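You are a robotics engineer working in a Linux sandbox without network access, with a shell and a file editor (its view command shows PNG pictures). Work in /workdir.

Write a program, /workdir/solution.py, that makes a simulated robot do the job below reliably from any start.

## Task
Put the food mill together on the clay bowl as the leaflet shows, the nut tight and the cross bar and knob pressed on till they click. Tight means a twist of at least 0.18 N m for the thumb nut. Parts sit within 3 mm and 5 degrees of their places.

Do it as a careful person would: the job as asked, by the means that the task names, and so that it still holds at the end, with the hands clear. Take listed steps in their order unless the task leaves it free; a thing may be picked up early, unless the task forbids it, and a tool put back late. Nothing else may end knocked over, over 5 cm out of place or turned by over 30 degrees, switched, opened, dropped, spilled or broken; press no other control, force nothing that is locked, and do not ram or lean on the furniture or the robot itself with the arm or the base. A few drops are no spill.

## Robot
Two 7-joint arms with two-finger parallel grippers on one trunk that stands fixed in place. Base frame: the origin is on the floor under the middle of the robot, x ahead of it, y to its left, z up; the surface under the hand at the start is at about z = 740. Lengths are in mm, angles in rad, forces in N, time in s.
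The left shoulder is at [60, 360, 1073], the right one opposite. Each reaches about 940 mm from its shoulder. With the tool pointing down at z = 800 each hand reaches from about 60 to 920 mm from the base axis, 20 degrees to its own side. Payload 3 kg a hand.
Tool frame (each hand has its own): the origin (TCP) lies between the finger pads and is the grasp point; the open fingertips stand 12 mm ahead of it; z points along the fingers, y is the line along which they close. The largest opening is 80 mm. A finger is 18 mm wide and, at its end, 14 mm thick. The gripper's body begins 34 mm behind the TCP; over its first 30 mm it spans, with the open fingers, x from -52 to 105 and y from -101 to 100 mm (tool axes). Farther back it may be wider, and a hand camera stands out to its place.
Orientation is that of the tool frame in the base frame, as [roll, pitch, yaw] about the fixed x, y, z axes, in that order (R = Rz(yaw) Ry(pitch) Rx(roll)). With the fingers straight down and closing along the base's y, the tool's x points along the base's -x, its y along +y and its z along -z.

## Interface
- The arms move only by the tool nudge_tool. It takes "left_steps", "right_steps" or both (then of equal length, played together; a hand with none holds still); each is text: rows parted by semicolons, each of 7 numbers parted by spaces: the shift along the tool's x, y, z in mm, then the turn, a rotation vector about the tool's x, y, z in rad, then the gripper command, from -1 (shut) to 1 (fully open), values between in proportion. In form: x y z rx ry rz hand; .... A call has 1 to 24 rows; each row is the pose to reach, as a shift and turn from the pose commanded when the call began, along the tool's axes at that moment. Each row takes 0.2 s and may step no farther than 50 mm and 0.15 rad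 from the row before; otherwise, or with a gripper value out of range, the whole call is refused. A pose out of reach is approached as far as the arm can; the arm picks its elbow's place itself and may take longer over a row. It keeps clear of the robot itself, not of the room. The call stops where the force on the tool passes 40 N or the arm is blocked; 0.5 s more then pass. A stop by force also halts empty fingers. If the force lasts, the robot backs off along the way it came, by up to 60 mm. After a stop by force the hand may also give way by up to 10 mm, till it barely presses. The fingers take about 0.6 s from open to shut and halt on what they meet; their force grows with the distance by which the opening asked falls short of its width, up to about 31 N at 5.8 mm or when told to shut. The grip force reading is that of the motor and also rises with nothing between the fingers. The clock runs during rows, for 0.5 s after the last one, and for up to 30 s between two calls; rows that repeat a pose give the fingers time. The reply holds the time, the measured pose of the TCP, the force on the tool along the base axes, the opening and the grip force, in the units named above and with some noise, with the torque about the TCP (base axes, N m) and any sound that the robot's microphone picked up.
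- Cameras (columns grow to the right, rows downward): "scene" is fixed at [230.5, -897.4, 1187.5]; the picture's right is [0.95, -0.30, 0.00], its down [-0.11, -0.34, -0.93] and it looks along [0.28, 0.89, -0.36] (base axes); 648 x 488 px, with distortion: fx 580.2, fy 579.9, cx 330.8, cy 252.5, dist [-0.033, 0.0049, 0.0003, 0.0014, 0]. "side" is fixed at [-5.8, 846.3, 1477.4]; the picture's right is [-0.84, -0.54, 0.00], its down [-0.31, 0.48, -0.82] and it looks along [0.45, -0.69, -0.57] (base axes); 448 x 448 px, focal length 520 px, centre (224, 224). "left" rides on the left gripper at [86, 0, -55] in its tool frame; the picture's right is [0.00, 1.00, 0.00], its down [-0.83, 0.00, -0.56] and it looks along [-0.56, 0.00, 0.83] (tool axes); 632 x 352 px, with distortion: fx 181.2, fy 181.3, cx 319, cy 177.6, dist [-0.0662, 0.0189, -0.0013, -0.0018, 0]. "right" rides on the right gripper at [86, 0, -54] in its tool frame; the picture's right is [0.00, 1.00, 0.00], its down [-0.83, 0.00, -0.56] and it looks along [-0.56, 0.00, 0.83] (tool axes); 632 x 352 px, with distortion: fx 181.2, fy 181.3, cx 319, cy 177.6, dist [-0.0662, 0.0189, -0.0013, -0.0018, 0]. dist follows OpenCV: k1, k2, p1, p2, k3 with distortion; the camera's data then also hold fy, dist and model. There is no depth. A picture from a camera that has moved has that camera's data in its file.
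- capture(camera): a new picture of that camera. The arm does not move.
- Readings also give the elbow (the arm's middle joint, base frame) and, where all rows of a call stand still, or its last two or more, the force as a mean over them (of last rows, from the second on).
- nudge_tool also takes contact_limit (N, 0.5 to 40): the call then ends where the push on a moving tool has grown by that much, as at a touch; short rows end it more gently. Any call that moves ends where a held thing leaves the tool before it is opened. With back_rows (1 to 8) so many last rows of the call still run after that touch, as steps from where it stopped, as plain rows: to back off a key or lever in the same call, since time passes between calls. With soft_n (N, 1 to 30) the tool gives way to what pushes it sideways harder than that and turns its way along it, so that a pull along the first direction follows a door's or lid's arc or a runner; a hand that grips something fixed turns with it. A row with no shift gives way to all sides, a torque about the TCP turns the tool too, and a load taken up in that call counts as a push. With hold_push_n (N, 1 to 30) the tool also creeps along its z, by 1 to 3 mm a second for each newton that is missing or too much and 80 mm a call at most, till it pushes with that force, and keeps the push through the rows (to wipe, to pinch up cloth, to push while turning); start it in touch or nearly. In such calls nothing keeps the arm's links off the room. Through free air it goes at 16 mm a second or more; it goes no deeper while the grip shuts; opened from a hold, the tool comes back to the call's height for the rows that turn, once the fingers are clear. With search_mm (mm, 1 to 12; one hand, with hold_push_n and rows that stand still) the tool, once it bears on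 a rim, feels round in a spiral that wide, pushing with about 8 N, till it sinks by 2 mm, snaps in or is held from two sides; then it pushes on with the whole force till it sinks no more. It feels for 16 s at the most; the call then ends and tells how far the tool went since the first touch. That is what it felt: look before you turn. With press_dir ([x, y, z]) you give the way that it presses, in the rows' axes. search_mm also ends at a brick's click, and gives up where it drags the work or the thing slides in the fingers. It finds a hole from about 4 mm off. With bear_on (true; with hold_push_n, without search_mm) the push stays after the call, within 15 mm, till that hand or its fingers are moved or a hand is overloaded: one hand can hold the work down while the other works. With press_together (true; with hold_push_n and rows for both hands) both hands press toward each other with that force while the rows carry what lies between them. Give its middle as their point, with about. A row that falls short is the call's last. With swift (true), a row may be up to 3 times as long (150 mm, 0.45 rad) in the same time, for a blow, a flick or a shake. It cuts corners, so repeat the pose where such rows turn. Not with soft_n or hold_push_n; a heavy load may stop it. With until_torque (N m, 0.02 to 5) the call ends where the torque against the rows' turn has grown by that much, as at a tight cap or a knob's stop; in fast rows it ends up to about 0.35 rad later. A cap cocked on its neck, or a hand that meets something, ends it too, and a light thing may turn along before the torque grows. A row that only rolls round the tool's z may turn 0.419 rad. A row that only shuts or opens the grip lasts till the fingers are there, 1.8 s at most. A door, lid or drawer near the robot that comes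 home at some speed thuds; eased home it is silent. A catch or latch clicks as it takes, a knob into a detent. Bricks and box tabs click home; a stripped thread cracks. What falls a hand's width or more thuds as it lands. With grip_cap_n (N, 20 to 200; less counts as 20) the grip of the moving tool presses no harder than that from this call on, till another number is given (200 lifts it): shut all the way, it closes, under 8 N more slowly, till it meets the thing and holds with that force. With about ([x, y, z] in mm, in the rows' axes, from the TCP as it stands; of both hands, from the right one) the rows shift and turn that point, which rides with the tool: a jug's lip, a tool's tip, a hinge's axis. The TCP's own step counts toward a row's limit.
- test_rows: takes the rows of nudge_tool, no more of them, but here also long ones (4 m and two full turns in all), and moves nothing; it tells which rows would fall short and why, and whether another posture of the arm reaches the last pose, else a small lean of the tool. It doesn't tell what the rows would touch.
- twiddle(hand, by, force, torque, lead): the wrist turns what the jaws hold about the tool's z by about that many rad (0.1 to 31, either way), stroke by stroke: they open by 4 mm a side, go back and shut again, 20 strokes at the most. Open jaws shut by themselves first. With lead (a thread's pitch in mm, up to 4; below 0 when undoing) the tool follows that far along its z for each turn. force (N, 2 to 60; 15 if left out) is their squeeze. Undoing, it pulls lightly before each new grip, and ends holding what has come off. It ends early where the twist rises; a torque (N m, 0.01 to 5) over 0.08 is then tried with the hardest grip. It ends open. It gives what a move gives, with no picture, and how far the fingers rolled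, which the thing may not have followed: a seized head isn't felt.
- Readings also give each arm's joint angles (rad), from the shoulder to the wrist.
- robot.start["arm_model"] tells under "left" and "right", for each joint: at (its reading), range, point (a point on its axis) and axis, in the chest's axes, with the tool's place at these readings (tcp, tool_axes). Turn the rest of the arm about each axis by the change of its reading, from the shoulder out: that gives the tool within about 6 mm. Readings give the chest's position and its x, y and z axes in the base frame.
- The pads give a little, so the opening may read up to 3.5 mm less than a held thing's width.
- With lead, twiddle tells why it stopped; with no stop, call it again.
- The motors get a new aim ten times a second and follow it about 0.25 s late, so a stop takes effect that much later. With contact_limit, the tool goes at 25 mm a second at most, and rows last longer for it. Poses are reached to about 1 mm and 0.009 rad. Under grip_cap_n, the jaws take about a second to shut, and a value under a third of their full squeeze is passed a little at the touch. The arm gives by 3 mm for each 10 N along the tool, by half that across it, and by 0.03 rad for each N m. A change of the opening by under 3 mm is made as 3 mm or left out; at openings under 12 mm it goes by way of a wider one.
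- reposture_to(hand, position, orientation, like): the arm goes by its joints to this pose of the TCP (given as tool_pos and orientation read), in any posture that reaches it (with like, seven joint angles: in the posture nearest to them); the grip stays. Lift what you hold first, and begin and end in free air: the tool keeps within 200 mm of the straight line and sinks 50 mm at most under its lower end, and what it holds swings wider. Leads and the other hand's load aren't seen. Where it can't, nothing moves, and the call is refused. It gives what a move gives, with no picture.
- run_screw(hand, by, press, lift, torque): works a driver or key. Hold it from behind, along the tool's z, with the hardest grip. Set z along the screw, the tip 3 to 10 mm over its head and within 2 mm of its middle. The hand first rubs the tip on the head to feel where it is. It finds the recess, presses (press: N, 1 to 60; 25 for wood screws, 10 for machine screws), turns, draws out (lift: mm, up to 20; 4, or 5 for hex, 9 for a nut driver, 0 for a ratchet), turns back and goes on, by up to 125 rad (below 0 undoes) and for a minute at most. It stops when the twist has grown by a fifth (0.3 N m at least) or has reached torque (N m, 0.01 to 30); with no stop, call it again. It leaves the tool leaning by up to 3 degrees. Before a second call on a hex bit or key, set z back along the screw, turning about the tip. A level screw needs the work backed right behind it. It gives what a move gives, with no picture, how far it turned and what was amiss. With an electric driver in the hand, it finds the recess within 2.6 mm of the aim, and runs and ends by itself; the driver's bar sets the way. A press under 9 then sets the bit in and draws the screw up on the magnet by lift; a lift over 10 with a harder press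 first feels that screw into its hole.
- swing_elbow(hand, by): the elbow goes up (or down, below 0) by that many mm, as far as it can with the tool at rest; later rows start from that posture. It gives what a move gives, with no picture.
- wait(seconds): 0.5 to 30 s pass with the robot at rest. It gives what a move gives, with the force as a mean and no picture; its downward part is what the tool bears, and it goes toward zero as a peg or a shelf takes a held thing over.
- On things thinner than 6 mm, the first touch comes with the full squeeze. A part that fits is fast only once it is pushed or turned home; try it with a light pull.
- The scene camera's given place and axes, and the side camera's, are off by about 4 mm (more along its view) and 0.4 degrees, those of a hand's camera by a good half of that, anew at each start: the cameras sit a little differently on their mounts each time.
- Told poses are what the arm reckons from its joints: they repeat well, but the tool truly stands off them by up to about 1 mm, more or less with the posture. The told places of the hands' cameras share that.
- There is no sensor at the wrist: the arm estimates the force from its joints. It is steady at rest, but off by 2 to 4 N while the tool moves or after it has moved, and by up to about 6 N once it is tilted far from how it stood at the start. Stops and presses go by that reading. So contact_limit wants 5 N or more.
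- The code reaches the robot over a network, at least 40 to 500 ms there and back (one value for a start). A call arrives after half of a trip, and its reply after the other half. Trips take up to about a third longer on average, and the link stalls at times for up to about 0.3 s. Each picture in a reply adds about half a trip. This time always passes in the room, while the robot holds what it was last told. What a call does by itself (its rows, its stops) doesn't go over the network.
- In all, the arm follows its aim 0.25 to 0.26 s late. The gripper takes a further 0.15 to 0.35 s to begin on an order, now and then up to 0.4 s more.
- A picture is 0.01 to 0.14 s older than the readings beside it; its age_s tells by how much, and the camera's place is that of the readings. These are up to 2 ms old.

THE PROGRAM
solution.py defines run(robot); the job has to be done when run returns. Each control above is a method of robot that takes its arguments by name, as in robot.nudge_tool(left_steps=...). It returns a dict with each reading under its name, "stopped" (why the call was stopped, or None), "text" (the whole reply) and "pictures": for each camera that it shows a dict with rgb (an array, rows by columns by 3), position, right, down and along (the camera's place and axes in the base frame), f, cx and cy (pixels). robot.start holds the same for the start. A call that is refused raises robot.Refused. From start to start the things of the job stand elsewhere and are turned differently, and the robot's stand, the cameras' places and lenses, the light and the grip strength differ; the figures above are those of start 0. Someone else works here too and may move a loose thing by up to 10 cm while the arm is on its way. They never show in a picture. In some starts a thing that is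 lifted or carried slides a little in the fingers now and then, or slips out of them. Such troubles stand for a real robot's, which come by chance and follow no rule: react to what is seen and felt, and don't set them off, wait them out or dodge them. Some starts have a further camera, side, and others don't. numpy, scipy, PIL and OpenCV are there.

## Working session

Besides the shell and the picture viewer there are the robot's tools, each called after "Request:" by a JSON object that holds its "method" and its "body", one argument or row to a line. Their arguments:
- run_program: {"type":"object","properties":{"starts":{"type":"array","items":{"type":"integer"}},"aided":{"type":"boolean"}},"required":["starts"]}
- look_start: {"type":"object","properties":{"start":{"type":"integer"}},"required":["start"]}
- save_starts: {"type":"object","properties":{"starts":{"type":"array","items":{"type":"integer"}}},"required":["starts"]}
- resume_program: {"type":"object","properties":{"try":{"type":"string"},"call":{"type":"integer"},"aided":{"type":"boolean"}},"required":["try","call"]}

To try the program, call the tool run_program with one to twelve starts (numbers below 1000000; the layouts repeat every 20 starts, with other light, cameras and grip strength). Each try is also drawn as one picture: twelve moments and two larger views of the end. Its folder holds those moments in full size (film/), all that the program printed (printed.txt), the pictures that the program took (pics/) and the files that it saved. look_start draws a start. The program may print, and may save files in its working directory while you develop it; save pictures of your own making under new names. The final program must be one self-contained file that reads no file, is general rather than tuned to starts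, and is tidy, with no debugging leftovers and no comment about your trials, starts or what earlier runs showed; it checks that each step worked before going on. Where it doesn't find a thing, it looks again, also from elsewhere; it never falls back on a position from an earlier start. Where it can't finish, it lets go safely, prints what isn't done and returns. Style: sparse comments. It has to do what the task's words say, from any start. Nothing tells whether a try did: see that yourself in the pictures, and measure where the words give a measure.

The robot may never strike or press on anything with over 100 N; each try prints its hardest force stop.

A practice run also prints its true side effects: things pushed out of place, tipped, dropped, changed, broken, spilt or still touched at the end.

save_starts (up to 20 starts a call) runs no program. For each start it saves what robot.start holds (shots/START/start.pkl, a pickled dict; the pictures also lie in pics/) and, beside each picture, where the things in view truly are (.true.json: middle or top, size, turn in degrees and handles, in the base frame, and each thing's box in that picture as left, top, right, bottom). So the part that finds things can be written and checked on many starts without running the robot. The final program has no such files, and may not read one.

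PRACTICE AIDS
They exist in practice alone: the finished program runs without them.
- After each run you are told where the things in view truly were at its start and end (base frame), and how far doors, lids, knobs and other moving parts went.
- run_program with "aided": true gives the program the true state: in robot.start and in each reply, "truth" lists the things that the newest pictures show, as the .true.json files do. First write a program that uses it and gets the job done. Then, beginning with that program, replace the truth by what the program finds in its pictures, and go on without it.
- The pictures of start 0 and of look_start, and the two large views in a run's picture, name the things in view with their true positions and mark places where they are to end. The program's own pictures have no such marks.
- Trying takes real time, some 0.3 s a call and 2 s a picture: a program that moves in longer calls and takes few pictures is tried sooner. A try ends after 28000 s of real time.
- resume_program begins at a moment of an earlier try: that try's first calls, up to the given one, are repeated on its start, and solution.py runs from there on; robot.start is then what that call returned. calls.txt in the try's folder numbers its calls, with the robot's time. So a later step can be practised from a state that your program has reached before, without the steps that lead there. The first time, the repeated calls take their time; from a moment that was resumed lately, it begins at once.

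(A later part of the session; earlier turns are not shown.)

```bash
cd /workdir; for s in 8 12; do echo "== $s"; grep -v '^      \.' runs/026_start$s/log.txt | cut -c1-210; done
```

```text
== 8
  38.8 #21 search bowl 1.04 (580.4 36.8 739.2 y-0.0 t-0.5,0.1)  TRUE(580.0 38.0 740 y-82 t0)
  38.8 #21 search hopper 0.96 (661.5 318.4 738.9 y158.3 t-0.0,0.1)  TRUE(661.8 319.3 740 y159 t0)
  38.8 #21 search board 0.94 (450.4 -236.2 738.7 y-89.9 t-0.1,-0.1)  TRUE(450.0 -235.0 740 y-90 t0)
  38.8 #21 search leaflet 1.11 (817.1 -330.2 741.3 y-91.8 t-0.1,0.2)  TRUE(817.0 -329.0 740 y-92 t0)
  38.8 #21 search bar 0.93 (489.9 -215.1 753.8 y90.0 t0.1,0.1)  TRUE(490.0 -215.0 755 y-90 t0)
  38.8 #21 search sieve 1.01 (411.3 269.6 740.3 y0.0 t-0.0,0.5)  TRUE(412.0 270.0 740 y-91 t0)
  38.8 #21 search paddle 0.77 (621.2 -184.5 739.1 y18.9 t-0.1,0.1)  TRUE(621.0 -184.0 740 y19 t0)
  38.8 #21 search knob 0.92 (570.7 -314.6 740.2 y-0.0 t-0.2,0.1)  TRUE(570.0 -314.0 740 y-135 t0)
  38.8 #21 search nut 0.83 (341.6 -287.2 738.7 y0.0 t-0.0,0.0)  TRUE(342.0 -286.0 740 y-114 t0)
  38.8 #21 search crank 0.82 (318.6 108.2 739.1 y-0.8 t-0.0,4.0)  TRUE(319.3 109.6 740 y-1 t0)
  38.8 #21 search spring 0.80 (346.0 -168.0 740.0 y-0.0 t0.0,-0.0)  TRUE(346.0 -168.0 740 y44 t0)
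  38.8 #21 yaws [[10.50 -75] [10.60 90] [10.60 105] [11.10 75]] 
  38.8 #22 options hopper [[3.00 left] [3.20 left]] 
  56.6 #31 search hopper 0.94 (662.1 319.4 740.9 y158.3 t0.1,-0.2)  TRUE(661.8 319.3 740 y159 t0)
  61.1 #34 grasp hopper (673.5 241.8 797.7 y-171.7 t3.3,-22.5)  TRUE(661.8 319.3 740 y159 t0)
  79.5 #44 snug hopper 0.37 (-0.4 -49.4 83.9 y30.0 t-0.0,22.6) (-0.1 -48.1 82.7 y30.4 t0.1,23.0) 
  79.5 #44 slid hopper 0.50 (-0.4 -49.4 83.9 y30.0 t-0.0,22.6) (-2.9 -48.0 83.7 y30.6 t0.4,23.2) 
  79.5 #44 search bowl 1.08 (580.1 38.2 740.3 y-0.0 t0.2,-0.1)  TRUE(580.0 38.0 740 y-82 t0)
  79.5 #44 seat hopper (580.3 38.1 791.3 y-75.0 t0.0,0.0) (632.4 95.9 848.4 y-44.4 t16.0,16.8)  TRUE(582.4 36.1 831 y-72 t1)
  87.3 #48 down hopper [0.00 0.00 0.00] 0.99  TRUE(582.4 36.1 831 y-72 t1)
  93.6 #54 confirm hopper 0.64 (580.3 38.1 791.3 y-75.0 t0.0,0.0) (581.5 38.0 791.8 y-72.5 t-0.0,-0.0)  TRUE(581.4 37.1 791 y-72 t0)
  93.6 #54 options sieve [[5.30 right] [5.30 right]] 
 113.7 #63 search sieve 1.21 (411.5 269.8 740.6 y-0.0 t-0.2,0.0)  TRUE(412.0 270.0 740 y-91 t0)
 117.7 #66 grasp sieve (411.4 269.8 764.6 y0.0 t-0.2,0.0)  TRUE(412.0 270.0 740 y-91 t0)
 132.1 #75 snug sieve 0.70 (0.1 0.0 23.8 y0.0 t-0.0,-0.0) (0.7 0.0 23.8 y-0.0 t-0.2,0.1) 
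 132.1 #75 slid sieve 0.71 (0.1 0.0 23.8 y0.0 t-0.0,-0.0) (0.7 0.0 23.8 y-0.0 t-0.2,0.1) 
 132.1 #75 mill hopper 0.71 (581.3 37.6 791.8 y-71.9 t-0.1,0.2)  TRUE(581.4 37.1 791 y-72 t0)
 132.1 #75 seat sieve (581.3 37.6 794.8 y-11.9 t0.0,0.0) (582.1 37.4 818.6 y-11.9 t0.2,0.0)  TRUE(582.0 38.0 887 y-104 t0)
 140.0 #80 down sieve [0.00 0.00 0.00] 10.59  TRUE(582.0 38.0 887 y-104 t0)
 145.6 #86 mill hopper 0.50 (581.0 37.6 791.8 y-71.8 t-0.1,0.1)  TRUE(581.4 37.1 791 y-72 t0)
 145.6 #86 confirm sieve 0.73 (581.3 37.6 794.8 y-11.9 t0.0,0.0) (581.5 36.8 794.6 y-11.9 t-0.1,0.3)  TRUE(582.0 37.0 794 y-103 t0)
 145.6 #86 options paddle [[4.00 right] [4.00 right]] 
 157.3 #94 search paddle 0.89 (620.6 -183.4 740.1 y18.9 t-0.2,-0.1)  TRUE(621.0 -184.0 740 y19 t0)
 161.6 #97 grasp paddle (620.4 -183.5 804.1 y63.9 t-0.2,-0.1)  TRUE(621.0 -184.0 740 y19 t0)
 178.0 #107 snug paddle 0.58 (0.3 0.0 63.2 y45.0 t-0.0,-0.0) (0.8 -0.1 63.3 y45.6 t0.3,-0.3) 
 178.0 #107 slid paddle 0.58 (0.3 0.0 63.2 y45.0 t-0.0,-0.0) (0.9 -0.1 63.2 y45.6 t0.4,-0.3) 
 178.0 #107 mill hopper 0.53 (581.7 38.8 791.7 y-71.6 t-0.2,-0.3)  TRUE(581.4 37.1 791 y-72 t0)
 178.0 #107 seat paddle (582.1 37.9 797.7 y108.4 t0.0,0.0) (581.8 38.2 861.0 y153.9 t0.4,0.1)  TRUE(582.0 37.0 885 y107 t1)
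 188.0 #112 down paddle [0.00 0.00 0.00] -0.10  TRUE(582.0 37.0 885 y107 t1)
 196.1 #120 mill hopper 0.55 (581.7 38.5 791.8 y-71.5 t-0.1,-0.2)  TRUE(581.4 37.1 791 y-72 t0)
 196.1 #120 confirm paddle 0.62 (581.7 38.8 797.7 y108.4 t0.0,0.0) (582.8 40.1 797.4 y108.3 t-0.1,-0.5)  TRUE(583.0 39.0 797 y108 t0)
 196.1 #120 options spring [[2.50 left] [2.50 left]] 
 227.3 #131 search spring 0.92 (347.9 -167.7 740.0 y-0.0 t0.0,0.0)  TRUE(346.0 -168.0 740 y44 t0)
 231.3 #134 grasp spring (347.9 -167.6 773.0 y-180.0 t0.0,0.0)  TRUE(346.0 -168.0 740 y44 t0)
 245.6 #143 snug spring 0.32 (0.1 0.0 33.2 y180.0 t-0.0,-0.0) (-0.0 0.2 32.9 y180.0 t0.8,-0.1) 
 245.6 #143 slid spring 0.46 (0.1 0.0 33.2 y180.0 t-0.0,-0.0) (-9.3 -0.1 35.3 y179.9 t-12.8,0.1) 
 245.6 #143 mill hopper 0.54 (582.0 38.1 792.2 y-71.6 t-0.1,-0.0)  TRUE(581.4 37.1 791 y-72 t0)
 245.6 #143 refine paddle 0.57 (583.1 39.5 798.1 y108.3 t-0.0,-0.1)  TRUE(583.0 39.0 797 y108 t0)
 245.6 #143 seat spring (583.1 39.4 826.1 y18.4 t0.0,0.0) (583.0 39.4 859.3 y-161.6 t-0.0,-0.0)  TRUE(582.0 39.0 906 y62 t0)
 257.9 #148 down spring [0.00 0.00 0.00] 8.89  TRUE(582.0 39.0 906 y62 t0)
 263.6 #154 mill hopper 0.53 (581.8 38.0 792.2 y-71.7 t-0.0,-0.0)  TRUE(581.4 37.1 791 y-72 t0)
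 263.6 #154 confirm spring 0.48 (583.1 39.4 826.1 y18.4 t0.0,0.0) (582.8 39.5 826.0 y18.5 t0.8,1.8)  TRUE(582.0 38.0 825 y62 t0)
 263.6 #154 options bar [[2.50 right] [2.60 left]] 
 288.8 #165 search bar 1.16 (490.2 -214.5 755.0 y89.9 t-0.2,-0.3)  TRUE(490.0 -215.0 755 y-90 t0)
 292.9 #168 grasp bar (490.1 -214.6 768.0 y89.9 t-0.2,-0.3)  TRUE(490.0 -215.0 755 y-90 t0)
 306.9 #177 snug bar 0.75 (0.1 0.0 13.3 y0.0 t-0.0,-0.0) (-0.2 -0.0 12.7 y0.1 t-0.0,0.1) 
 306.9 #177 slid bar 0.75 (0.1 0.0 13.3 y0.0 t-0.0,-0.0) (-0.2 -0.0 12.6 y0.1 t-0.1,0.1) 
 306.9 #177 mill hopper 0.66 (581.8 38.3 791.8 y-71.3 t-0.2,-0.3)  TRUE(581.4 37.1 791 y-72 t0)
 306.9 #177 seat bar (581.8 38.3 861.8 y108.7 t0.0,0.0) (581.8 38.1 874.6 y108.7 t-0.1,0.0)  TRUE(582.0 38.0 906 y-72 t0)
 316.7 #182 down bar [0.00 0.00 0.00] 0.25  TRUE(582.0 38.0 906 y-72 t0)
 318.6 #183 press 14 heard: snap (581.3 37.9 873.7 y108.7 t0.3,-0.2) 
 325.9 #189 mill hopper 0.52 (582.3 38.7 791.7 y-71.1 t-0.0,-0.1)  TRUE(582.2 37.8 791 y-71 t0)
 325.9 #189 confirm bar 0.56 (581.8 38.3 861.8 y108.7 t0.0,0.0) (582.1 38.0 861.4 y108.7 t0.5,-0.3)  TRUE(582.0 38.0 861 y-71 t0)
 325.9 #189 options crank [[3.50 right] [3.90 left]] 
 335.6 #196 search crank 0.89 (318.7 109.9 740.6 y-0.9 t-0.1,-1.0)  TRUE(319.3 109.6 740 y-1 t0)
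 339.6 #199 grasp crank (348.7 109.1 756.1 y179.1 t-0.1,-1.0)  TRUE(319.3 109.6 740 y-1 t0)
 355.5 #208 snug crank 0.53 (-30.3 0.0 15.8 y180.0 t-0.0,-0.0) (-30.2 0.1 15.5 y180.0 t-0.4,0.5) 
 355.5 #208 slid crank 0.56 (-30.3 0.0 15.8 y180.0 t-0.0,-0.0) (-28.2 0.1 14.4 y-179.9 t0.2,0.5) 
 355.5 #208 mill hopper 0.63 (582.1 38.9 791.9 y-70.8 t-0.1,-0.3)  TRUE(582.2 37.8 791 y-71 t0)
 355.5 #208 refine paddle 0.63 (583.0 39.7 797.8 y109.2 t-0.1,-0.2)  TRUE(583.0 39.0 797 y109 t1)
 355.5 #208 seat crank (582.8 39.5 871.8 y-70.8 t0.0,0.0) (592.6 11.0 887.5 y109.1 t-0.6,0.2)  TRUE(584.0 39.9 904 y-71 t1)
 362.9 #212 down crank [0.00 0.00 0.00] 5.82  TRUE(584.0 39.9 904 y-71 t1)
 365.4 #214 down crank [1.20 0.00 0.00] 7.42  TRUE(584.0 39.9 904 y-71 t1)
 368.0 #216 down crank [0.60 1.04 0.00] 7.52  TRUE(584.0 39.9 904 y-71 t1)
 370.9 #218 down crank [-0.60 1.04 0.00] 6.72  TRUE(584.0 39.9 904 y-71 t1)
 374.2 #220 down crank [-1.20 0.00 0.00] -0.18  TRUE(584.0 39.9 904 y-71 t1)
 380.9 #226 mill hopper 0.62 (582.6 39.4 791.7 y-70.9 t-0.0,-0.2)  TRUE(582.2 38.8 791 y-71 t0)
 380.9 #226 confirm crank 0.53 (582.8 39.5 871.8 y-70.8 t0.0,0.0) (582.3 40.1 871.8 y-70.6 t0.3,-1.5)  TRUE(583.0 38.9 869 y-71 t1)
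 380.9 #226 options nut [[2.30 left] [2.30 left]] 
 401.2 #235 search nut 1.01 (341.1 -286.0 740.7 y0.0 t-0.3,0.1)  TRUE(342.0 -286.0 740 y-114 t0)
 405.1 #238 grasp nut (341.0 -286.0 755.2 y-30.0 t-0.3,0.1)  TRUE(342.0 -286.0 740 y-114 t0)
 419.9 #247 snug nut 0.65 (-0.2 0.0 14.5 y-30.0 t-0.0,-0.0) (-0.1 -0.0 14.6 y-30.0 t0.1,0.2) 
 419.9 #247 slid nut 0.65 (-0.2 0.0 14.5 y-30.0 t-0.0,-0.0) (1.2 -0.1 13.9 y-30.0 t0.8,0.2) 
 419.9 #247 mill hopper 0.53 (582.2 38.8 791.9 y-71.1 t-0.0,0.1)  TRUE(582.2 38.8 791 y-71 t0)
 419.9 #247 refine paddle 0.60 (582.5 40.0 797.9 y109.1 t-0.0,0.0)  TRUE(583.0 39.0 797 y109 t0)
 419.9 #247 seat nut (582.4 40.0 885.9 y-71.1 t0.0,0.0) (582.5 40.1 900.5 y-101.1 t0.2,0.1)  TRUE(583.0 40.0 909 y176 t0)
 427.4 #252 down nut [0.00 0.00 0.00] -0.04  TRUE(583.0 40.0 909 y176 t0)
 433.8 #258 mill hopper 0.57 (582.0 38.7 791.6 y-72.6 t-0.1,0.1)  TRUE(582.2 38.8 791 y-71 t0)
 433.8 #258 confirm nut 0.61 (582.4 40.0 885.9 y-71.1 t0.0,0.0) (582.5 39.1 885.6 y-71.1 t-0.1,0.8)  TRUE(583.0 39.0 885 y176 t0)
 473.6 #276 stroke 0 [0.00 0.03] nut  TRUE(583.0 39.0 885 y176 t0)
 480.5 #280 stroke 1 [0.00 0.03] nut  TRUE(583.0 39.0 885 y176 t0)
 488.2 #284 stroke 2 [0.00 0.06] nut  TRUE(583.0 39.0 885 y176 t0)
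 496.1 #289 stroke 3 [0.00 0.03 0.02] nut  TRUE(583.0 39.0 885 y176 t0)
 503.5 #293 stroke 4 [0.00 0.01] nut  TRUE(583.0 39.0 885 y176 t0)
 511.3 #297 stroke 5 [0.00 0.03] nut  TRUE(583.0 39.0 885 y176 t0)
 518.9 #301 stroke 6 [0.00 0.03] nut  TRUE(583.0 39.0 885 y176 t0)
 525.7 #305 stroke 7 [0.00 0.02] nut  TRUE(583.0 39.0 885 y176 t0)
 532.7 #309 stroke 8 [0.00 0.02] nut  TRUE(583.0 39.0 885 y176 t0)
 539.5 #313 stroke 9 [0.00 0.05] nut  TRUE(583.0 39.0 885 y176 t0)
 546.4 #317 stroke 10 [0.00 0.04] nut  TRUE(583.0 39.0 885 y176 t0)
 554.5 #321 stroke 11 [0.00 0.01] nut  TRUE(583.0 39.0 885 y176 t0)
 562.5 #325 stroke 12 [0.00 0.05] nut  TRUE(583.0 39.0 885 y176 t0)
 569.4 #329 stroke 13 [0.00 -0.01] nut  TRUE(583.0 39.0 885 y176 t0)
 577.1 #333 stroke 14 [0.00 0.02] nut  TRUE(583.0 39.0 885 y176 t0)
 583.7 #337 stroke 15 [0.00 0.06] nut  TRUE(583.0 39.0 885 y176 t0)
 590.7 #341 stroke 16 [0.00 0.01] nut  TRUE(583.0 39.0 885 y176 t0)
 597.8 #345 stroke 17 [0.00 0.03] nut  TRUE(583.0 39.0 885 y176 t0)
 605.5 #350 stroke 18 [0.00 0.01 0.02] nut  TRUE(583.0 39.0 885 y176 t0)
 613.2 #355 stroke 19 [0.00 0.01 0.02] nut  TRUE(583.0 39.0 885 y176 t0)
 620.7 #360 stroke 20 [0.00 0.02 -0.02] nut  TRUE(583.0 39.0 885 y176 t0)
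 628.1 #365 stroke 21 [0.00 0.01 -0.00] nut  TRUE(583.0 39.0 885 y176 t0)
 635.9 #370 stroke 22 [0.00 0.01 0.02] nut  TRUE(583.0 39.0 885 y176 t0)
 643.6 #375 stroke 23 [0.00 0.01 0.05] nut  TRUE(583.0 39.0 885 y176 t0)
 651.4 #380 stroke 24 [0.00 0.01 0.04] nut  TRUE(583.0 39.0 885 y176 t0)
 659.1 #385 stroke 25 [0.00 0.02 0.04] nut  TRUE(583.0 39.0 885 y176 t0)
 667.2 #390 stroke 26 [0.00 -0.01 0.12] nut  TRUE(583.0 39.0 885 y176 t0)
 675.2 #395 stroke 27 [0.00 0.09 0.14] nut  TRUE(583.0 39.0 885 y176 t0)
 681.9 #399 stroke 28 [0.00 0.32] nut  TRUE(583.0 39.0 885 y176 t0)
 712.5 #410 mill hopper 0.56 (582.2 38.8 792.2 y-73.1 t0.0,0.1)  TRUE(582.2 38.8 791 y-71 t0)
 712.5 #410 confirm nut 0.66 (582.7 39.2 880.5 y-71.6 t0.0,0.0) (582.9 39.4 880.3 y-71.6 t-0.6,0.4)  TRUE(583.0 39.0 879 y51 t0)
 712.5 #410 options knob [[2.10 right] [2.10 right]] 
 726.3 #418 search knob 0.37 (585.5 -370.7 738.1 y-0.0 t0.1,-0.0)  TRUE(588.0 -386.0 740 y-134 t0)
 730.5 #422 search knob 0.96 (588.0 -385.7 740.3 y0.0 t0.2,0.1)  TRUE(588.0 -386.0 740 y-134 t0)
 730.5 #422 options knob [[2.10 right] [2.10 right]] 
 736.7 #429 search knob 0.92 (588.7 -385.7 738.3 y0.0 t0.2,0.0)  TRUE(588.0 -386.0 740 y-134 t0)
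 740.9 #432 grasp knob (588.8 -385.7 766.3 y0.0 t0.2,0.0)  TRUE(588.0 -386.0 740 y-134 t0)
 756.8 #441 snug knob 0.45 (0.4 0.0 27.6 y0.0 t-0.0,-0.0) (0.2 -0.2 26.6 y0.0 t-2.2,-0.2) 
 756.8 #441 slid knob 0.51 (0.4 0.0 27.6 y0.0 t-0.0,-0.0) (0.7 -0.2 24.2 y0.3 t-13.5,-0.3) 
 756.8 #441 mill hopper 0.61 (581.9 38.4 791.6 y-71.1 t0.1,0.1)  TRUE(582.2 38.8 791 y-71 t0)
 756.8 #441 refine crank 0.53 (581.7 39.0 871.8 y-71.2 t-0.1,-0.0)  TRUE(583.0 37.9 871 y-71 t0)
 756.8 #441 seat knob (603.6 -25.4 879.8 y-11.1 t0.0,0.0) (609.9 -26.5 903.2 y-10.9 t13.2,-2.9)  TRUE(603.0 -26.0 916 y-147 t0)
 765.4 #446 down knob [0.00 0.00 0.00] 10.62  TRUE(603.0 -26.0 916 y-147 t0)
 768.4 #448 down knob [1.20 0.00 0.00] 10.42  TRUE(603.0 -26.0 916 y-147 t0)
 771.5 #450 down knob [0.60 1.04 0.00] 9.72  TRUE(603.0 -26.0 916 y-147 t0)
 774.9 #452 down knob [-0.60 1.04 0.00] 8.92  TRUE(603.0 -26.0 916 y-147 t0)
 777.6 #453 press 14  (610.1 -26.0 904.8 y-10.9 t13.2,-3.0) 
 780.5 #454 press 18 heard: snap (610.8 -25.9 903.3 y-10.8 t13.0,-2.8) 
 786.6 #460 mill hopper 0.59 (582.3 37.9 791.6 y-71.3 t0.0,0.1)  TRUE(582.4 38.1 791 y-72 t0)
 786.6 #460 confirm knob 0.41 (603.6 -25.4 879.8 y-11.1 t0.0,0.0) (604.2 -26.2 878.3 y-11.1 t1.9,1.1)  TRUE(605.0 -26.0 879 y-146 t1)
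== 12
  46.0 #21 search bowl 1.03 (549.4 129.0 740.7 y-0.0 t-0.3,0.2)  TRUE(550.0 130.0 740 y-90 t0)
  46.0 #21 search hopper 0.91 (699.8 392.0 739.4 y-138.3 t-0.1,0.1)  TRUE(700.4 392.4 740 y-138 t0)
  46.0 #21 search board 0.93 (437.9 -138.9 739.6 y-91.2 t-0.0,-0.0)  TRUE(438.0 -137.0 740 y-91 t0)
  46.0 #21 search leaflet 0.97 (839.8 -238.4 743.3 y-80.6 t0.2,0.2)  TRUE(839.0 -238.0 740 y-81 t0)
  46.0 #21 search bar 0.89 (477.1 -118.7 755.4 y88.7 t-0.2,0.1)  TRUE(478.0 -118.0 755 y-91 t0)
  46.0 #21 search sieve 0.77 (411.2 367.2 738.2 y0.0 t0.6,-0.1)  TRUE(413.0 368.0 740 y-81 t0)
  46.0 #21 search paddle 0.69 (623.6 -78.3 741.4 y175.0 t-0.4,-0.2)  TRUE(623.0 -77.0 740 y-6 t0)
  46.0 #21 search knob 0.95 (673.2 -191.9 740.4 y0.0 t-0.1,0.1)  TRUE(673.0 -192.0 740 y61 t0)
  46.0 #21 search nut 0.90 (561.8 -283.7 740.0 y-0.0 t-0.1,0.0)  TRUE(561.0 -283.0 740 y71 t0)
  46.0 #21 search crank 0.86 (343.2 -42.7 746.4 y45.0 t-0.5,1.8)  TRUE(343.8 -40.4 747 y44 t0)
  46.0 #21 search spring 0.83 (642.0 -293.8 740.0 y0.0 t0.0,0.0)  TRUE(640.0 -292.0 740 y54 t0)
  46.0 #21 yaws [[9.40 -90] [9.60 105] [9.70 90] [10.20 -75]] 
  46.0 #22 options hopper [[2.80 left] [2.90 left]] 
  64.6 #30 search hopper 1.12 (700.8 393.0 740.7 y-138.6 t-0.0,-0.0)  TRUE(700.4 392.4 740 y-138 t0)
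  69.9 #33 grasp hopper (752.4 334.3 797.7 y-138.6 t14.9,-17.0)  TRUE(700.4 392.4 740 y-138 t0)
  86.2 #42 snug hopper 0.62 (0.3 -49.4 82.3 y0.0 t-0.0,22.6) (0.5 -47.9 82.9 y-1.2 t0.2,23.4) 
  86.2 #42 slid hopper 0.62 (0.3 -49.4 82.3 y0.0 t-0.0,22.6) (0.5 -47.9 83.0 y-0.4 t0.3,23.4) 
  86.2 #42 search bowl 1.04 (550.4 129.8 740.2 y-0.1 t-0.3,0.3)  TRUE(550.0 130.0 740 y-90 t0)
  86.2 #42 seat hopper (550.1 130.1 791.2 y-90.0 t0.0,0.0) (627.7 128.2 847.3 y-91.2 t23.4,-0.3)  TRUE(549.5 127.7 831 y-89 t1)
  96.9 #47 down hopper [0.00 0.00 0.00] 0.98  TRUE(549.5 127.7 831 y-89 t1)
 104.4 #53 confirm hopper 0.68 (550.1 130.1 791.2 y-90.0 t0.0,0.0) (550.0 130.4 791.7 y-90.7 t0.0,0.0)  TRUE(549.5 131.0 791 y-90 t0)
 104.4 #53 options sieve [[5.90 left] [5.90 left]] 
 118.6 #61 search sieve 0.77 (412.7 368.1 740.8 y0.0 t0.2,0.0)  TRUE(386.0 456.0 740 y-79 t0)
 124.2 #65 search sieve 1.10 (386.2 455.4 740.9 y-0.0 t0.0,0.1)  TRUE(386.0 456.0 740 y-79 t0)
 124.2 #65 options sieve [[6.70 left] [6.70 left]] 
 143.4 #74 search sieve 1.06 (386.9 455.4 740.9 y-0.0 t0.1,-0.0)  TRUE(386.0 456.0 740 y-79 t0)
 148.8 #77 grasp sieve (387.0 455.4 764.9 y-165.0 t11.1,2.9)  TRUE(386.0 456.0 740 y-79 t0)
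 165.9 #86 snug sieve 0.72 (4.5 0.0 23.8 y-165.0 t11.4,-0.0) (4.8 0.2 23.6 y-164.9 t11.4,0.1) 
 165.9 #86 slid sieve 0.72 (4.5 0.0 23.8 y-165.0 t11.4,-0.0) (4.9 0.2 23.5 y-164.9 t11.5,0.1) 
 165.9 #86 mill hopper 0.68 (550.4 129.8 792.2 y-90.7 t-0.1,-0.0)  TRUE(549.5 131.0 791 y-90 t0)
 165.9 #86 seat sieve (550.4 129.8 795.2 y29.3 t0.0,0.0) (550.3 129.9 819.2 y-135.7 t8.2,7.9)  TRUE(549.0 130.0 885 y-49 t0)
 176.1 #91 down sieve [0.00 0.00 0.00] 35.07  TRUE(549.0 130.0 885 y-49 t0)
 183.2 #97 mill hopper 0.51 (550.5 129.9 792.3 y-90.8 t-0.1,-0.1)  TRUE(549.5 131.0 791 y-90 t0)
 183.2 #97 confirm sieve 0.75 (550.4 129.8 795.2 y29.3 t0.0,0.0) (550.7 129.7 795.5 y29.3 t-0.1,0.1)  TRUE(550.0 130.0 794 y-50 t0)
 183.2 #97 options paddle [[4.10 right] [4.10 right]] 
 207.7 #106 search paddle 0.85 (623.4 -77.0 740.2 y174.2 t-0.1,-0.0)  TRUE(623.0 -77.0 740 y-6 t0)
 213.1 #109 grasp paddle (623.3 -77.1 804.2 y39.2 t-0.1,-0.0)  TRUE(623.0 -77.0 740 y-6 t0)
 232.3 #119 snug paddle 0.62 (0.2 0.0 64.1 y-135.0 t-0.0,-0.0) (-0.1 -0.1 63.9 y-135.0 t-0.2,-0.1) 
 232.3 #119 slid paddle 0.62 (0.2 0.0 64.1 y-135.0 t-0.0,-0.0) (-0.2 -0.1 63.9 y-135.0 t-0.3,-0.1) 
 232.3 #119 mill hopper 0.55 (550.3 130.7 792.0 y-90.7 t-0.2,-0.2)  TRUE(549.5 131.0 791 y-90 t0)
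 232.3 #119 seat paddle (550.4 130.4 797.9 y-90.7 t0.0,0.0) (550.4 130.5 861.8 y134.3 t-0.1,0.2)  TRUE(552.0 130.0 886 y89 t0)
 243.9 #124 down paddle [0.00 0.00 0.00] -0.24  TRUE(552.0 130.0 886 y89 t0)
 253.7 #132 mill hopper 0.51 (550.1 130.7 792.2 y-90.6 t-0.2,-0.2)  TRUE(549.5 131.0 791 y-90 t0)
 253.7 #132 confirm paddle 0.63 (550.3 130.7 797.9 y-90.7 t0.0,0.0) (550.7 130.8 797.7 y-90.9 t-0.2,-0.1)  TRUE(551.0 130.0 797 y89 t0)
 253.7 #132 options spring [[2.60 right] [2.60 right]] 
 270.0 #140 search spring 0.94 (640.0 -291.6 740.0 y0.0 t0.0,-0.0)  TRUE(640.0 -292.0 740 y54 t0)
 275.2 #143 grasp spring (640.0 -291.5 773.0 y15.0 t0.0,-0.0)  TRUE(640.0 -292.0 740 y54 t0)
 293.8 #153 snug spring 0.42 (-0.5 0.0 32.7 y15.0 t-0.0,-0.0) (-0.7 -0.2 32.5 y15.0 t0.2,-0.0) 
 293.8 #153 slid spring 0.47 (-0.5 0.0 32.7 y15.0 t-0.0,-0.0) (0.4 -0.3 37.2 y15.0 t1.9,0.0) 
 293.8 #153 mill hopper 0.56 (549.7 130.7 792.5 y-91.0 t0.1,0.1)  TRUE(549.5 131.0 791 y-90 t0)
 293.8 #153 refine paddle 0.53 (550.2 130.6 798.2 y-90.6 t-0.0,0.0)  TRUE(551.0 130.0 797 y89 t0)
 293.8 #153 seat spring (550.2 130.6 826.2 y-31.0 t0.0,0.0) (549.7 130.7 858.9 y-16.0 t-0.0,-0.0)  TRUE(552.0 131.0 892 y20 t0)
 309.6 #159 down spring [0.00 0.00 0.00] 11.52  TRUE(552.0 131.0 892 y20 t0)
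 317.4 #165 mill hopper 0.56 (549.8 130.6 792.4 y-90.9 t-0.0,0.1)  TRUE(549.5 131.0 791 y-90 t0)
 317.4 #165 confirm spring 0.50 (550.2 130.6 826.2 y-31.0 t0.0,0.0) (548.2 130.9 825.7 y-30.9 t1.8,1.3)  TRUE(550.0 130.0 825 y20 t0)
 317.4 #165 options bar [[2.30 left] [2.40 right]] 
 340.0 #175 search bar 1.13 (478.4 -118.1 755.1 y88.6 t-0.1,0.0)  TRUE(478.0 -118.0 755 y-91 t0)
 345.3 #178 grasp bar (478.4 -118.1 768.1 y-91.4 t-0.1,0.0)  TRUE(478.0 -118.0 755 y-91 t0)
 361.1 #187 snug bar 0.74 (0.1 0.0 13.4 y180.0 t-0.0,-0.0) (0.2 0.1 13.2 y-179.8 t-0.2,-0.1) 
 361.1 #187 slid bar 0.74 (0.1 0.0 13.4 y180.0 t-0.0,-0.0) (0.3 0.1 13.2 y-179.8 t-0.2,-0.1) 
 361.1 #187 mill hopper 0.61 (550.3 130.2 792.1 y-90.9 t-0.0,-0.0)  TRUE(549.5 131.0 791 y-90 t0)
 361.1 #187 seat bar (550.3 130.2 862.1 y89.1 t0.0,0.0) (550.2 129.9 875.3 y-90.7 t-0.1,-0.2)  TRUE(549.0 131.0 906 y-91 t0)
 372.7 #192 down bar [0.00 0.00 0.00] 0.89  TRUE(549.0 131.0 906 y-91 t0)
 375.1 #193 press 14  (550.9 129.8 876.2 y-90.8 t-0.5,0.0) 
 378.0 #194 press 18 heard: snap (550.5 130.0 875.0 y-90.7 t-0.4,-0.3) 
 385.3 #200 mill hopper 0.51 (550.7 130.1 791.9 y-91.1 t0.0,0.0)  TRUE(550.5 130.0 791 y-90 t0)
 385.3 #200 confirm bar 0.58 (550.3 130.2 862.1 y89.1 t0.0,0.0) (550.6 130.5 861.6 y89.2 t-1.6,0.0)  TRUE(550.0 130.0 861 y-91 t0)
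 385.3 #200 options crank [[2.90 right] [3.00 left]] 
 417.9 #212 search crank 0.99 (343.6 -40.4 747.2 y44.4 t0.0,0.2)  TRUE(343.8 -40.4 747 y44 t0)
 423.4 #215 grasp crank (369.3 -15.1 760.6 y-135.6 t0.0,0.2)  TRUE(343.8 -40.4 747 y44 t0)
 443.9 #225 snug crank 0.52 (-36.2 0.0 13.4 y180.0 t-0.0,-0.0) (-35.9 0.1 13.3 y-179.6 t0.2,0.5) 
 443.9 #225 slid crank 0.52 (-36.2 0.0 13.4 y180.0 t-0.0,-0.0) (-35.8 0.1 13.2 y-179.6 t0.2,0.5) 
 443.9 #225 mill hopper 0.57 (550.5 130.6 792.2 y-89.9 t-0.1,-0.1)  TRUE(550.5 130.0 791 y-90 t0)
 443.9 #225 refine paddle 0.80 (551.1 130.3 797.9 y-90.0 t-0.1,-0.0)  TRUE(551.0 130.0 797 y89 t0)
 443.9 #225 seat crank (551.1 130.3 871.9 y-90.0 t0.0,0.0) (551.3 94.3 885.1 y90.4 t-0.5,-0.2)  TRUE(550.6 129.7 904 y-91 t1)
 451.5 #228 down crank [0.00 0.00 0.00] 0.25  TRUE(550.6 129.7 904 y-91 t1)
 458.9 #234 mill hopper 0.56 (550.5 130.4 792.2 y-90.2 t-0.1,-0.1)  TRUE(550.5 130.0 791 y-90 t0)
 458.9 #234 confirm crank 0.55 (551.1 130.3 871.9 y-90.0 t0.0,0.0) (551.1 130.1 872.5 y-89.6 t-0.0,-1.2)  TRUE(552.0 129.7 869 y-90 t1)
 458.9 #234 options nut [[2.10 right] [2.10 right]] 
 474.4 #242 search nut 1.05 (560.8 -282.8 740.6 y0.0 t-0.4,0.1)  TRUE(561.0 -283.0 740 y71 t0)
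 478.0 #244 grasp nut (560.7 -282.8 755.1 y-15.0 t-0.4,0.1)  TRUE(561.0 -283.0 740 y71 t0)
 496.4 #254 snug nut 0.65 (-0.3 0.0 14.5 y-15.0 t-0.0,-0.0) (-0.3 0.0 14.7 y-15.0 t0.7,-0.1) 
 496.4 #254 slid nut 0.64 (-0.3 0.0 14.5 y-15.0 t-0.0,-0.0) (0.3 0.0 14.4 y-15.0 t1.3,-0.1) 
 496.4 #254 mill hopper 0.54 (550.2 130.4 792.3 y-90.4 t-0.1,-0.0)  TRUE(550.5 130.0 791 y-90 t0)
 496.4 #254 refine paddle 0.48 (550.7 130.4 797.8 y-90.7 t-0.0,-0.1)  TRUE(551.0 130.0 797 y89 t0)
 496.4 #254 seat nut (550.7 130.3 885.8 y59.6 t0.0,0.0) (550.4 129.9 900.5 y44.6 t-0.4,-0.6)  TRUE(552.0 129.0 913 y125 t0)
 505.6 #259 down nut [0.00 0.00 0.00] 0.00  TRUE(552.0 129.0 913 y125 t0)
 513.6 #265 mill hopper 0.58 (550.5 130.4 792.3 y-90.4 t-0.1,-0.1)  TRUE(550.5 130.0 791 y-90 t0)
 513.6 #265 confirm nut 0.72 (550.7 130.3 885.8 y59.6 t0.0,0.0) (551.3 130.2 885.7 y59.6 t-1.4,-0.6)  TRUE(551.0 130.0 885 y124 t0)
 551.5 #282 stroke 0 [0.00 0.02] nut  TRUE(551.0 130.0 885 y124 t0)
 559.2 #286 stroke 1 [0.00 0.01] nut  TRUE(551.0 130.0 885 y124 t0)
 566.7 #290 stroke 2 [0.00 0.03] nut  TRUE(551.0 130.0 885 y124 t0)
 573.9 #294 stroke 3 [0.00 0.01] nut  TRUE(551.0 130.0 885 y124 t0)
 581.5 #298 stroke 4 [0.00 0.00] nut  TRUE(551.0 130.0 885 y124 t0)
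 588.8 #302 stroke 5 [0.00 0.01] nut  TRUE(551.0 130.0 885 y124 t0)
 596.2 #306 stroke 6 [0.00 -0.00] nut  TRUE(551.0 130.0 885 y124 t0)
 603.5 #310 stroke 7 [0.00 0.01] nut  TRUE(551.0 130.0 885 y124 t0)
 610.4 #314 stroke 8 [0.00 -0.03] nut  TRUE(551.0 130.0 885 y124 t0)
 617.7 #318 stroke 9 [0.00 -0.01] nut  TRUE(551.0 130.0 885 y124 t0)
 625.4 #322 stroke 10 [0.00 0.03] nut  TRUE(551.0 130.0 885 y124 t0)
 632.9 #326 stroke 11 [0.00 0.01] nut  TRUE(551.0 130.0 885 y124 t0)
 640.2 #330 stroke 12 [0.00 0.00] nut  TRUE(551.0 130.0 885 y124 t0)
 647.5 #334 stroke 13 [0.00 0.03] nut  TRUE(551.0 130.0 885 y124 t0)
 655.8 #338 stroke 14 [0.00 0.00] nut  TRUE(551.0 130.0 885 y124 t0)
 663.9 #342 stroke 15 [0.00 -0.01] nut  TRUE(551.0 130.0 885 y124 t0)
 672.5 #346 stroke 16 [0.00 0.01] nut  TRUE(551.0 130.0 885 y124 t0)
 681.1 #350 stroke 17 [0.00 0.05] nut  TRUE(551.0 130.0 885 y124 t0)
 689.5 #355 stroke 18 [0.00 -0.01 0.02] nut  TRUE(551.0 130.0 885 y124 t0)
 698.1 #360 stroke 19 [0.00 0.00 -0.01] nut  TRUE(551.0 130.0 885 y124 t0)
 706.3 #365 stroke 20 [0.00 -0.01 0.00] nut  TRUE(551.0 130.0 885 y124 t0)
 714.6 #370 stroke 21 [0.00 0.03 0.05] nut  TRUE(551.0 130.0 885 y124 t0)
 723.2 #375 stroke 22 [0.00 0.02 0.00] nut  TRUE(551.0 130.0 885 y124 t0)
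 731.5 #380 stroke 23 [0.00 0.00 0.00] nut  TRUE(551.0 130.0 885 y124 t0)
 740.6 #385 stroke 24 [0.00 0.02 0.01] nut  TRUE(551.0 130.0 885 y124 t0)
 749.6 #390 stroke 25 [0.00 0.02 -0.02] nut  TRUE(551.0 130.0 885 y124 t0)
 756.7 #394 stroke 26 [0.00 0.25] nut  TRUE(551.0 130.0 885 y124 t0)
 781.0 #404 mill hopper 0.59 (550.6 130.1 792.1 y-91.1 t0.1,0.0)  TRUE(550.5 130.0 791 y-90 t0)
 781.0 #404 confirm nut 0.67 (551.4 129.9 879.6 y59.0 t0.0,0.0) (551.4 129.9 880.2 y59.0 t-0.8,0.4)  TRUE(551.0 129.0 879 y120 t0)
 781.0 #404 options knob [[2.10 right] [2.10 right]] 
 796.9 #412 search knob 0.91 (672.3 -191.5 739.8 y-0.0 t0.1,0.0)  TRUE(673.0 -192.0 740 y61 t0)
 802.0 #415 grasp knob (672.4 -191.5 767.8 y0.0 t0.1,0.0)  TRUE(673.0 -192.0 740 y61 t0)
 818.5 #424 snug knob 0.19 (0.2 0.0 28.2 y0.0 t-0.0,-0.0) (0.2 -0.1 28.9 y0.0 t-0.3,0.1) 
 818.5 #424 slid knob 0.25 (0.2 0.0 28.2 y0.0 t-0.0,-0.0) (-2.2 0.2 30.4 y0.0 t-2.9,-0.2) 
 818.5 #424 mill hopper 0.56 (550.4 129.5 791.5 y-90.6 t-0.1,0.0)  TRUE(550.5 130.0 791 y-90 t0)
 818.5 #424 refine crank 0.48 (550.4 129.1 871.3 y-89.0 t-0.1,0.1)  TRUE(551.4 128.7 871 y-89 t0)
 818.5 #424 seat knob (551.6 61.1 879.3 y-15.6 t0.0,0.0) (550.9 61.0 909.9 y-15.5 t2.7,-1.0)  TRUE(551.0 62.0 911 y45 t6)
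 829.3 #429 down knob [0.00 0.00 0.00] 3.04  TRUE(551.0 62.0 911 y45 t6)
 832.2 #430 press 14  (551.0 60.2 911.1 y-15.4 t2.7,-0.7) 
 835.5 #431 press 18  (551.5 59.9 909.4 y-15.4 t2.6,-0.7) 
 838.7 #432 press 22 heard: snap (552.0 60.3 906.4 y-15.5 t2.7,-0.4) 
 846.0 #438 mill hopper 0.59 (550.1 130.4 791.6 y-90.4 t-0.0,0.1)  TRUE(550.5 131.0 791 y-90 t0)
 846.0 #438 confirm knob 0.41 (551.6 61.1 879.3 y-15.6 t0.0,0.0) (550.0 62.9 878.6 y-15.5 t1.8,1.6)  TRUE(551.0 63.0 879 y46 t0)
```

```bash
cd /workdir; echo "== 11"; grep -v '^      \.' runs/026_start11/log.txt | cut -c1-200 | sed -n '12,45p'; echo "== 3"; tail -5 runs/026_start3/log.txt | cut -c1-200; ls runs/026_start3; cat runs/026_start3/printed.txt | tail
```

```text
== 11
  47.2 #21 yaws [[8.90 90] [8.90 105] [9.50 75] [10.20 -90]] 
  47.2 #22 options hopper [[2.60 left] [2.80 left]] 
  59.0 #29 search hopper 1.10 (646.9 377.4 740.5 y145.2 t0.2,0.1)  TRUE(647.0 377.6 740 y144 t0)
  62.0 #30 grasp hopper (602.5 313.2 797.7 y-34.8 t-12.7,-18.5)  TRUE(647.0 377.6 740 y144 t0)
  81.0 #39 snug hopper 0.09 (0.1 49.4 82.9 y180.0 t-0.0,-22.6) (-0.3 49.2 83.3 y-179.5 t0.0,-22.6) 
  81.0 #39 slid hopper 0.19 (0.1 49.4 82.9 y180.0 t-0.0,-22.6) (18.6 49.2 85.1 y176.1 t12.0,-22.5) 
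  81.0 #39 search bowl 1.03 (508.7 86.3 740.3 y0.0 t0.1,0.0)  TRUE(509.0 87.0 740 y-96 t0)
  81.0 #39 seat hopper (508.8 86.3 791.3 y90.0 t0.0,0.0) (429.4 89.1 852.1 y-93.9 t-21.6,13.5)  TRUE(512.7 86.4 806 y84 t5)
  93.7 #44 down hopper [0.00 0.00 0.00] 13.67  TRUE(512.7 86.4 806 y84 t5)
  97.7 #46 down hopper [1.20 0.00 0.00] 13.17  TRUE(512.7 86.4 806 y84 t5)
 101.6 #48 down hopper [0.60 1.04 0.00] 10.97  TRUE(512.7 86.4 806 y84 t5)
 105.3 #50 down hopper [-0.60 1.04 0.00] 9.37  TRUE(512.7 86.4 806 y84 t5)
 108.8 #52 down hopper [-1.20 0.00 0.00] 9.27  TRUE(512.7 86.4 806 y84 t5)
 112.3 #54 down hopper [-0.60 -1.04 0.00] 8.97  TRUE(512.7 86.4 806 y84 t5)
 115.8 #56 down hopper [0.60 -1.04 0.00] 9.27  TRUE(512.7 86.4 806 y84 t5)
 119.4 #58 down hopper [0.00 0.00 0.00] 8.87  TRUE(512.7 86.4 806 y84 t5)
 122.9 #60 down hopper [2.30 0.00 0.00] 10.07  TRUE(512.7 86.4 806 y84 t5)
 126.8 #62 down hopper [1.63 1.63 0.00] 9.17  TRUE(512.7 86.4 806 y84 t5)
 130.4 #64 down hopper [0.00 2.30 0.00] 8.77  TRUE(512.7 86.4 806 y84 t5)
 134.0 #66 down hopper [-1.63 1.63 0.00] 9.07  TRUE(512.7 86.4 806 y84 t5)
 137.7 #68 down hopper [-2.30 0.00 0.00] 9.07  TRUE(512.7 86.4 806 y84 t5)
 141.4 #70 down hopper [-1.63 -1.63 0.00] 9.17  TRUE(512.7 86.4 806 y84 t5)
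 144.9 #72 down hopper [-0.00 -2.30 0.00] 8.97  TRUE(512.7 86.4 806 y84 t5)
 148.4 #74 down hopper [1.63 -1.63 0.00] 9.57  TRUE(512.7 86.4 806 y84 t5)
 159.2 #81 snug hopper 0.07 (18.6 49.2 85.1 y176.1 t12.0,-22.5) (18.8 49.1 85.1 y176.3 t12.1,-22.4) 
 159.2 #81 slid hopper 0.30 (18.6 49.2 85.1 y176.1 t12.0,-22.5) (34.1 49.2 79.2 y172.1 t19.4,-24.3) 
 159.2 #81 search bowl 1.02 (509.5 84.9 740.4 y0.0 t0.2,0.0)  TRUE(510.0 85.0 740 y-94 t0)
 159.2 #81 seat hopper (509.7 84.9 791.4 y90.0 t0.0,0.0) (428.6 87.0 848.7 y-97.9 t-21.4,22.5)  TRUE(511.1 82.4 817 y80 t2)
 172.3 #86 down hopper [0.00 0.00 0.00] 13.48  TRUE(511.1 82.4 817 y80 t2)
 175.8 #88 down hopper [1.20 0.00 0.00] 14.38  TRUE(511.1 82.4 817 y80 t2)
 179.4 #90 down hopper [0.60 1.04 0.00] 13.38  TRUE(511.1 82.4 817 y80 t2)
 182.9 #92 down hopper [-0.60 1.04 0.00] 13.48  TRUE(511.1 82.4 817 y80 t2)
 186.6 #94 down hopper [-1.20 0.00 0.00] 13.18  TRUE(511.1 82.4 817 y80 t2)
 190.0 #96 down hopper [-0.60 -1.04 0.00] 13.28  TRUE(511.1 82.4 817 y80 t2)
== 3
      .   40.9 #18 r n20 (599.9 -470.4 1074.8 y68.8 t3.3,9.0) err 0.5 0.004 gap 80.0 F[1.9, 0.2, 1.0]  
      .   46.5 #20 r n20 (359.1 -539.6 1075.0 y-0.1 t9.9,-0.1) err 1.0 0.004 gap 80.0 F[0.3, 0.2, -0.3]  
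  46.5 #21 search bowl 0.98 (700.6 129.6 738.5 y-0.0 t-0.3,-0.4)  TRUE(700.0 130.0 740 y-90 t0)
  46.5 #21 search hopper 0.64 (946.0 435.6 737.6 y-6.8 t-0.1,-0.0)  TRUE(945.2 436.2 740 y-7 t0)
  46.5 #21 search board 0.88 (575.8 -180.3 738.3 y-89.3 t-0.2,0.6)  TRUE(576.0 -179.0 740 y-89 t0)
calls.txt
film
film.png
log.txt
pics
printed.txt
solution.py
```

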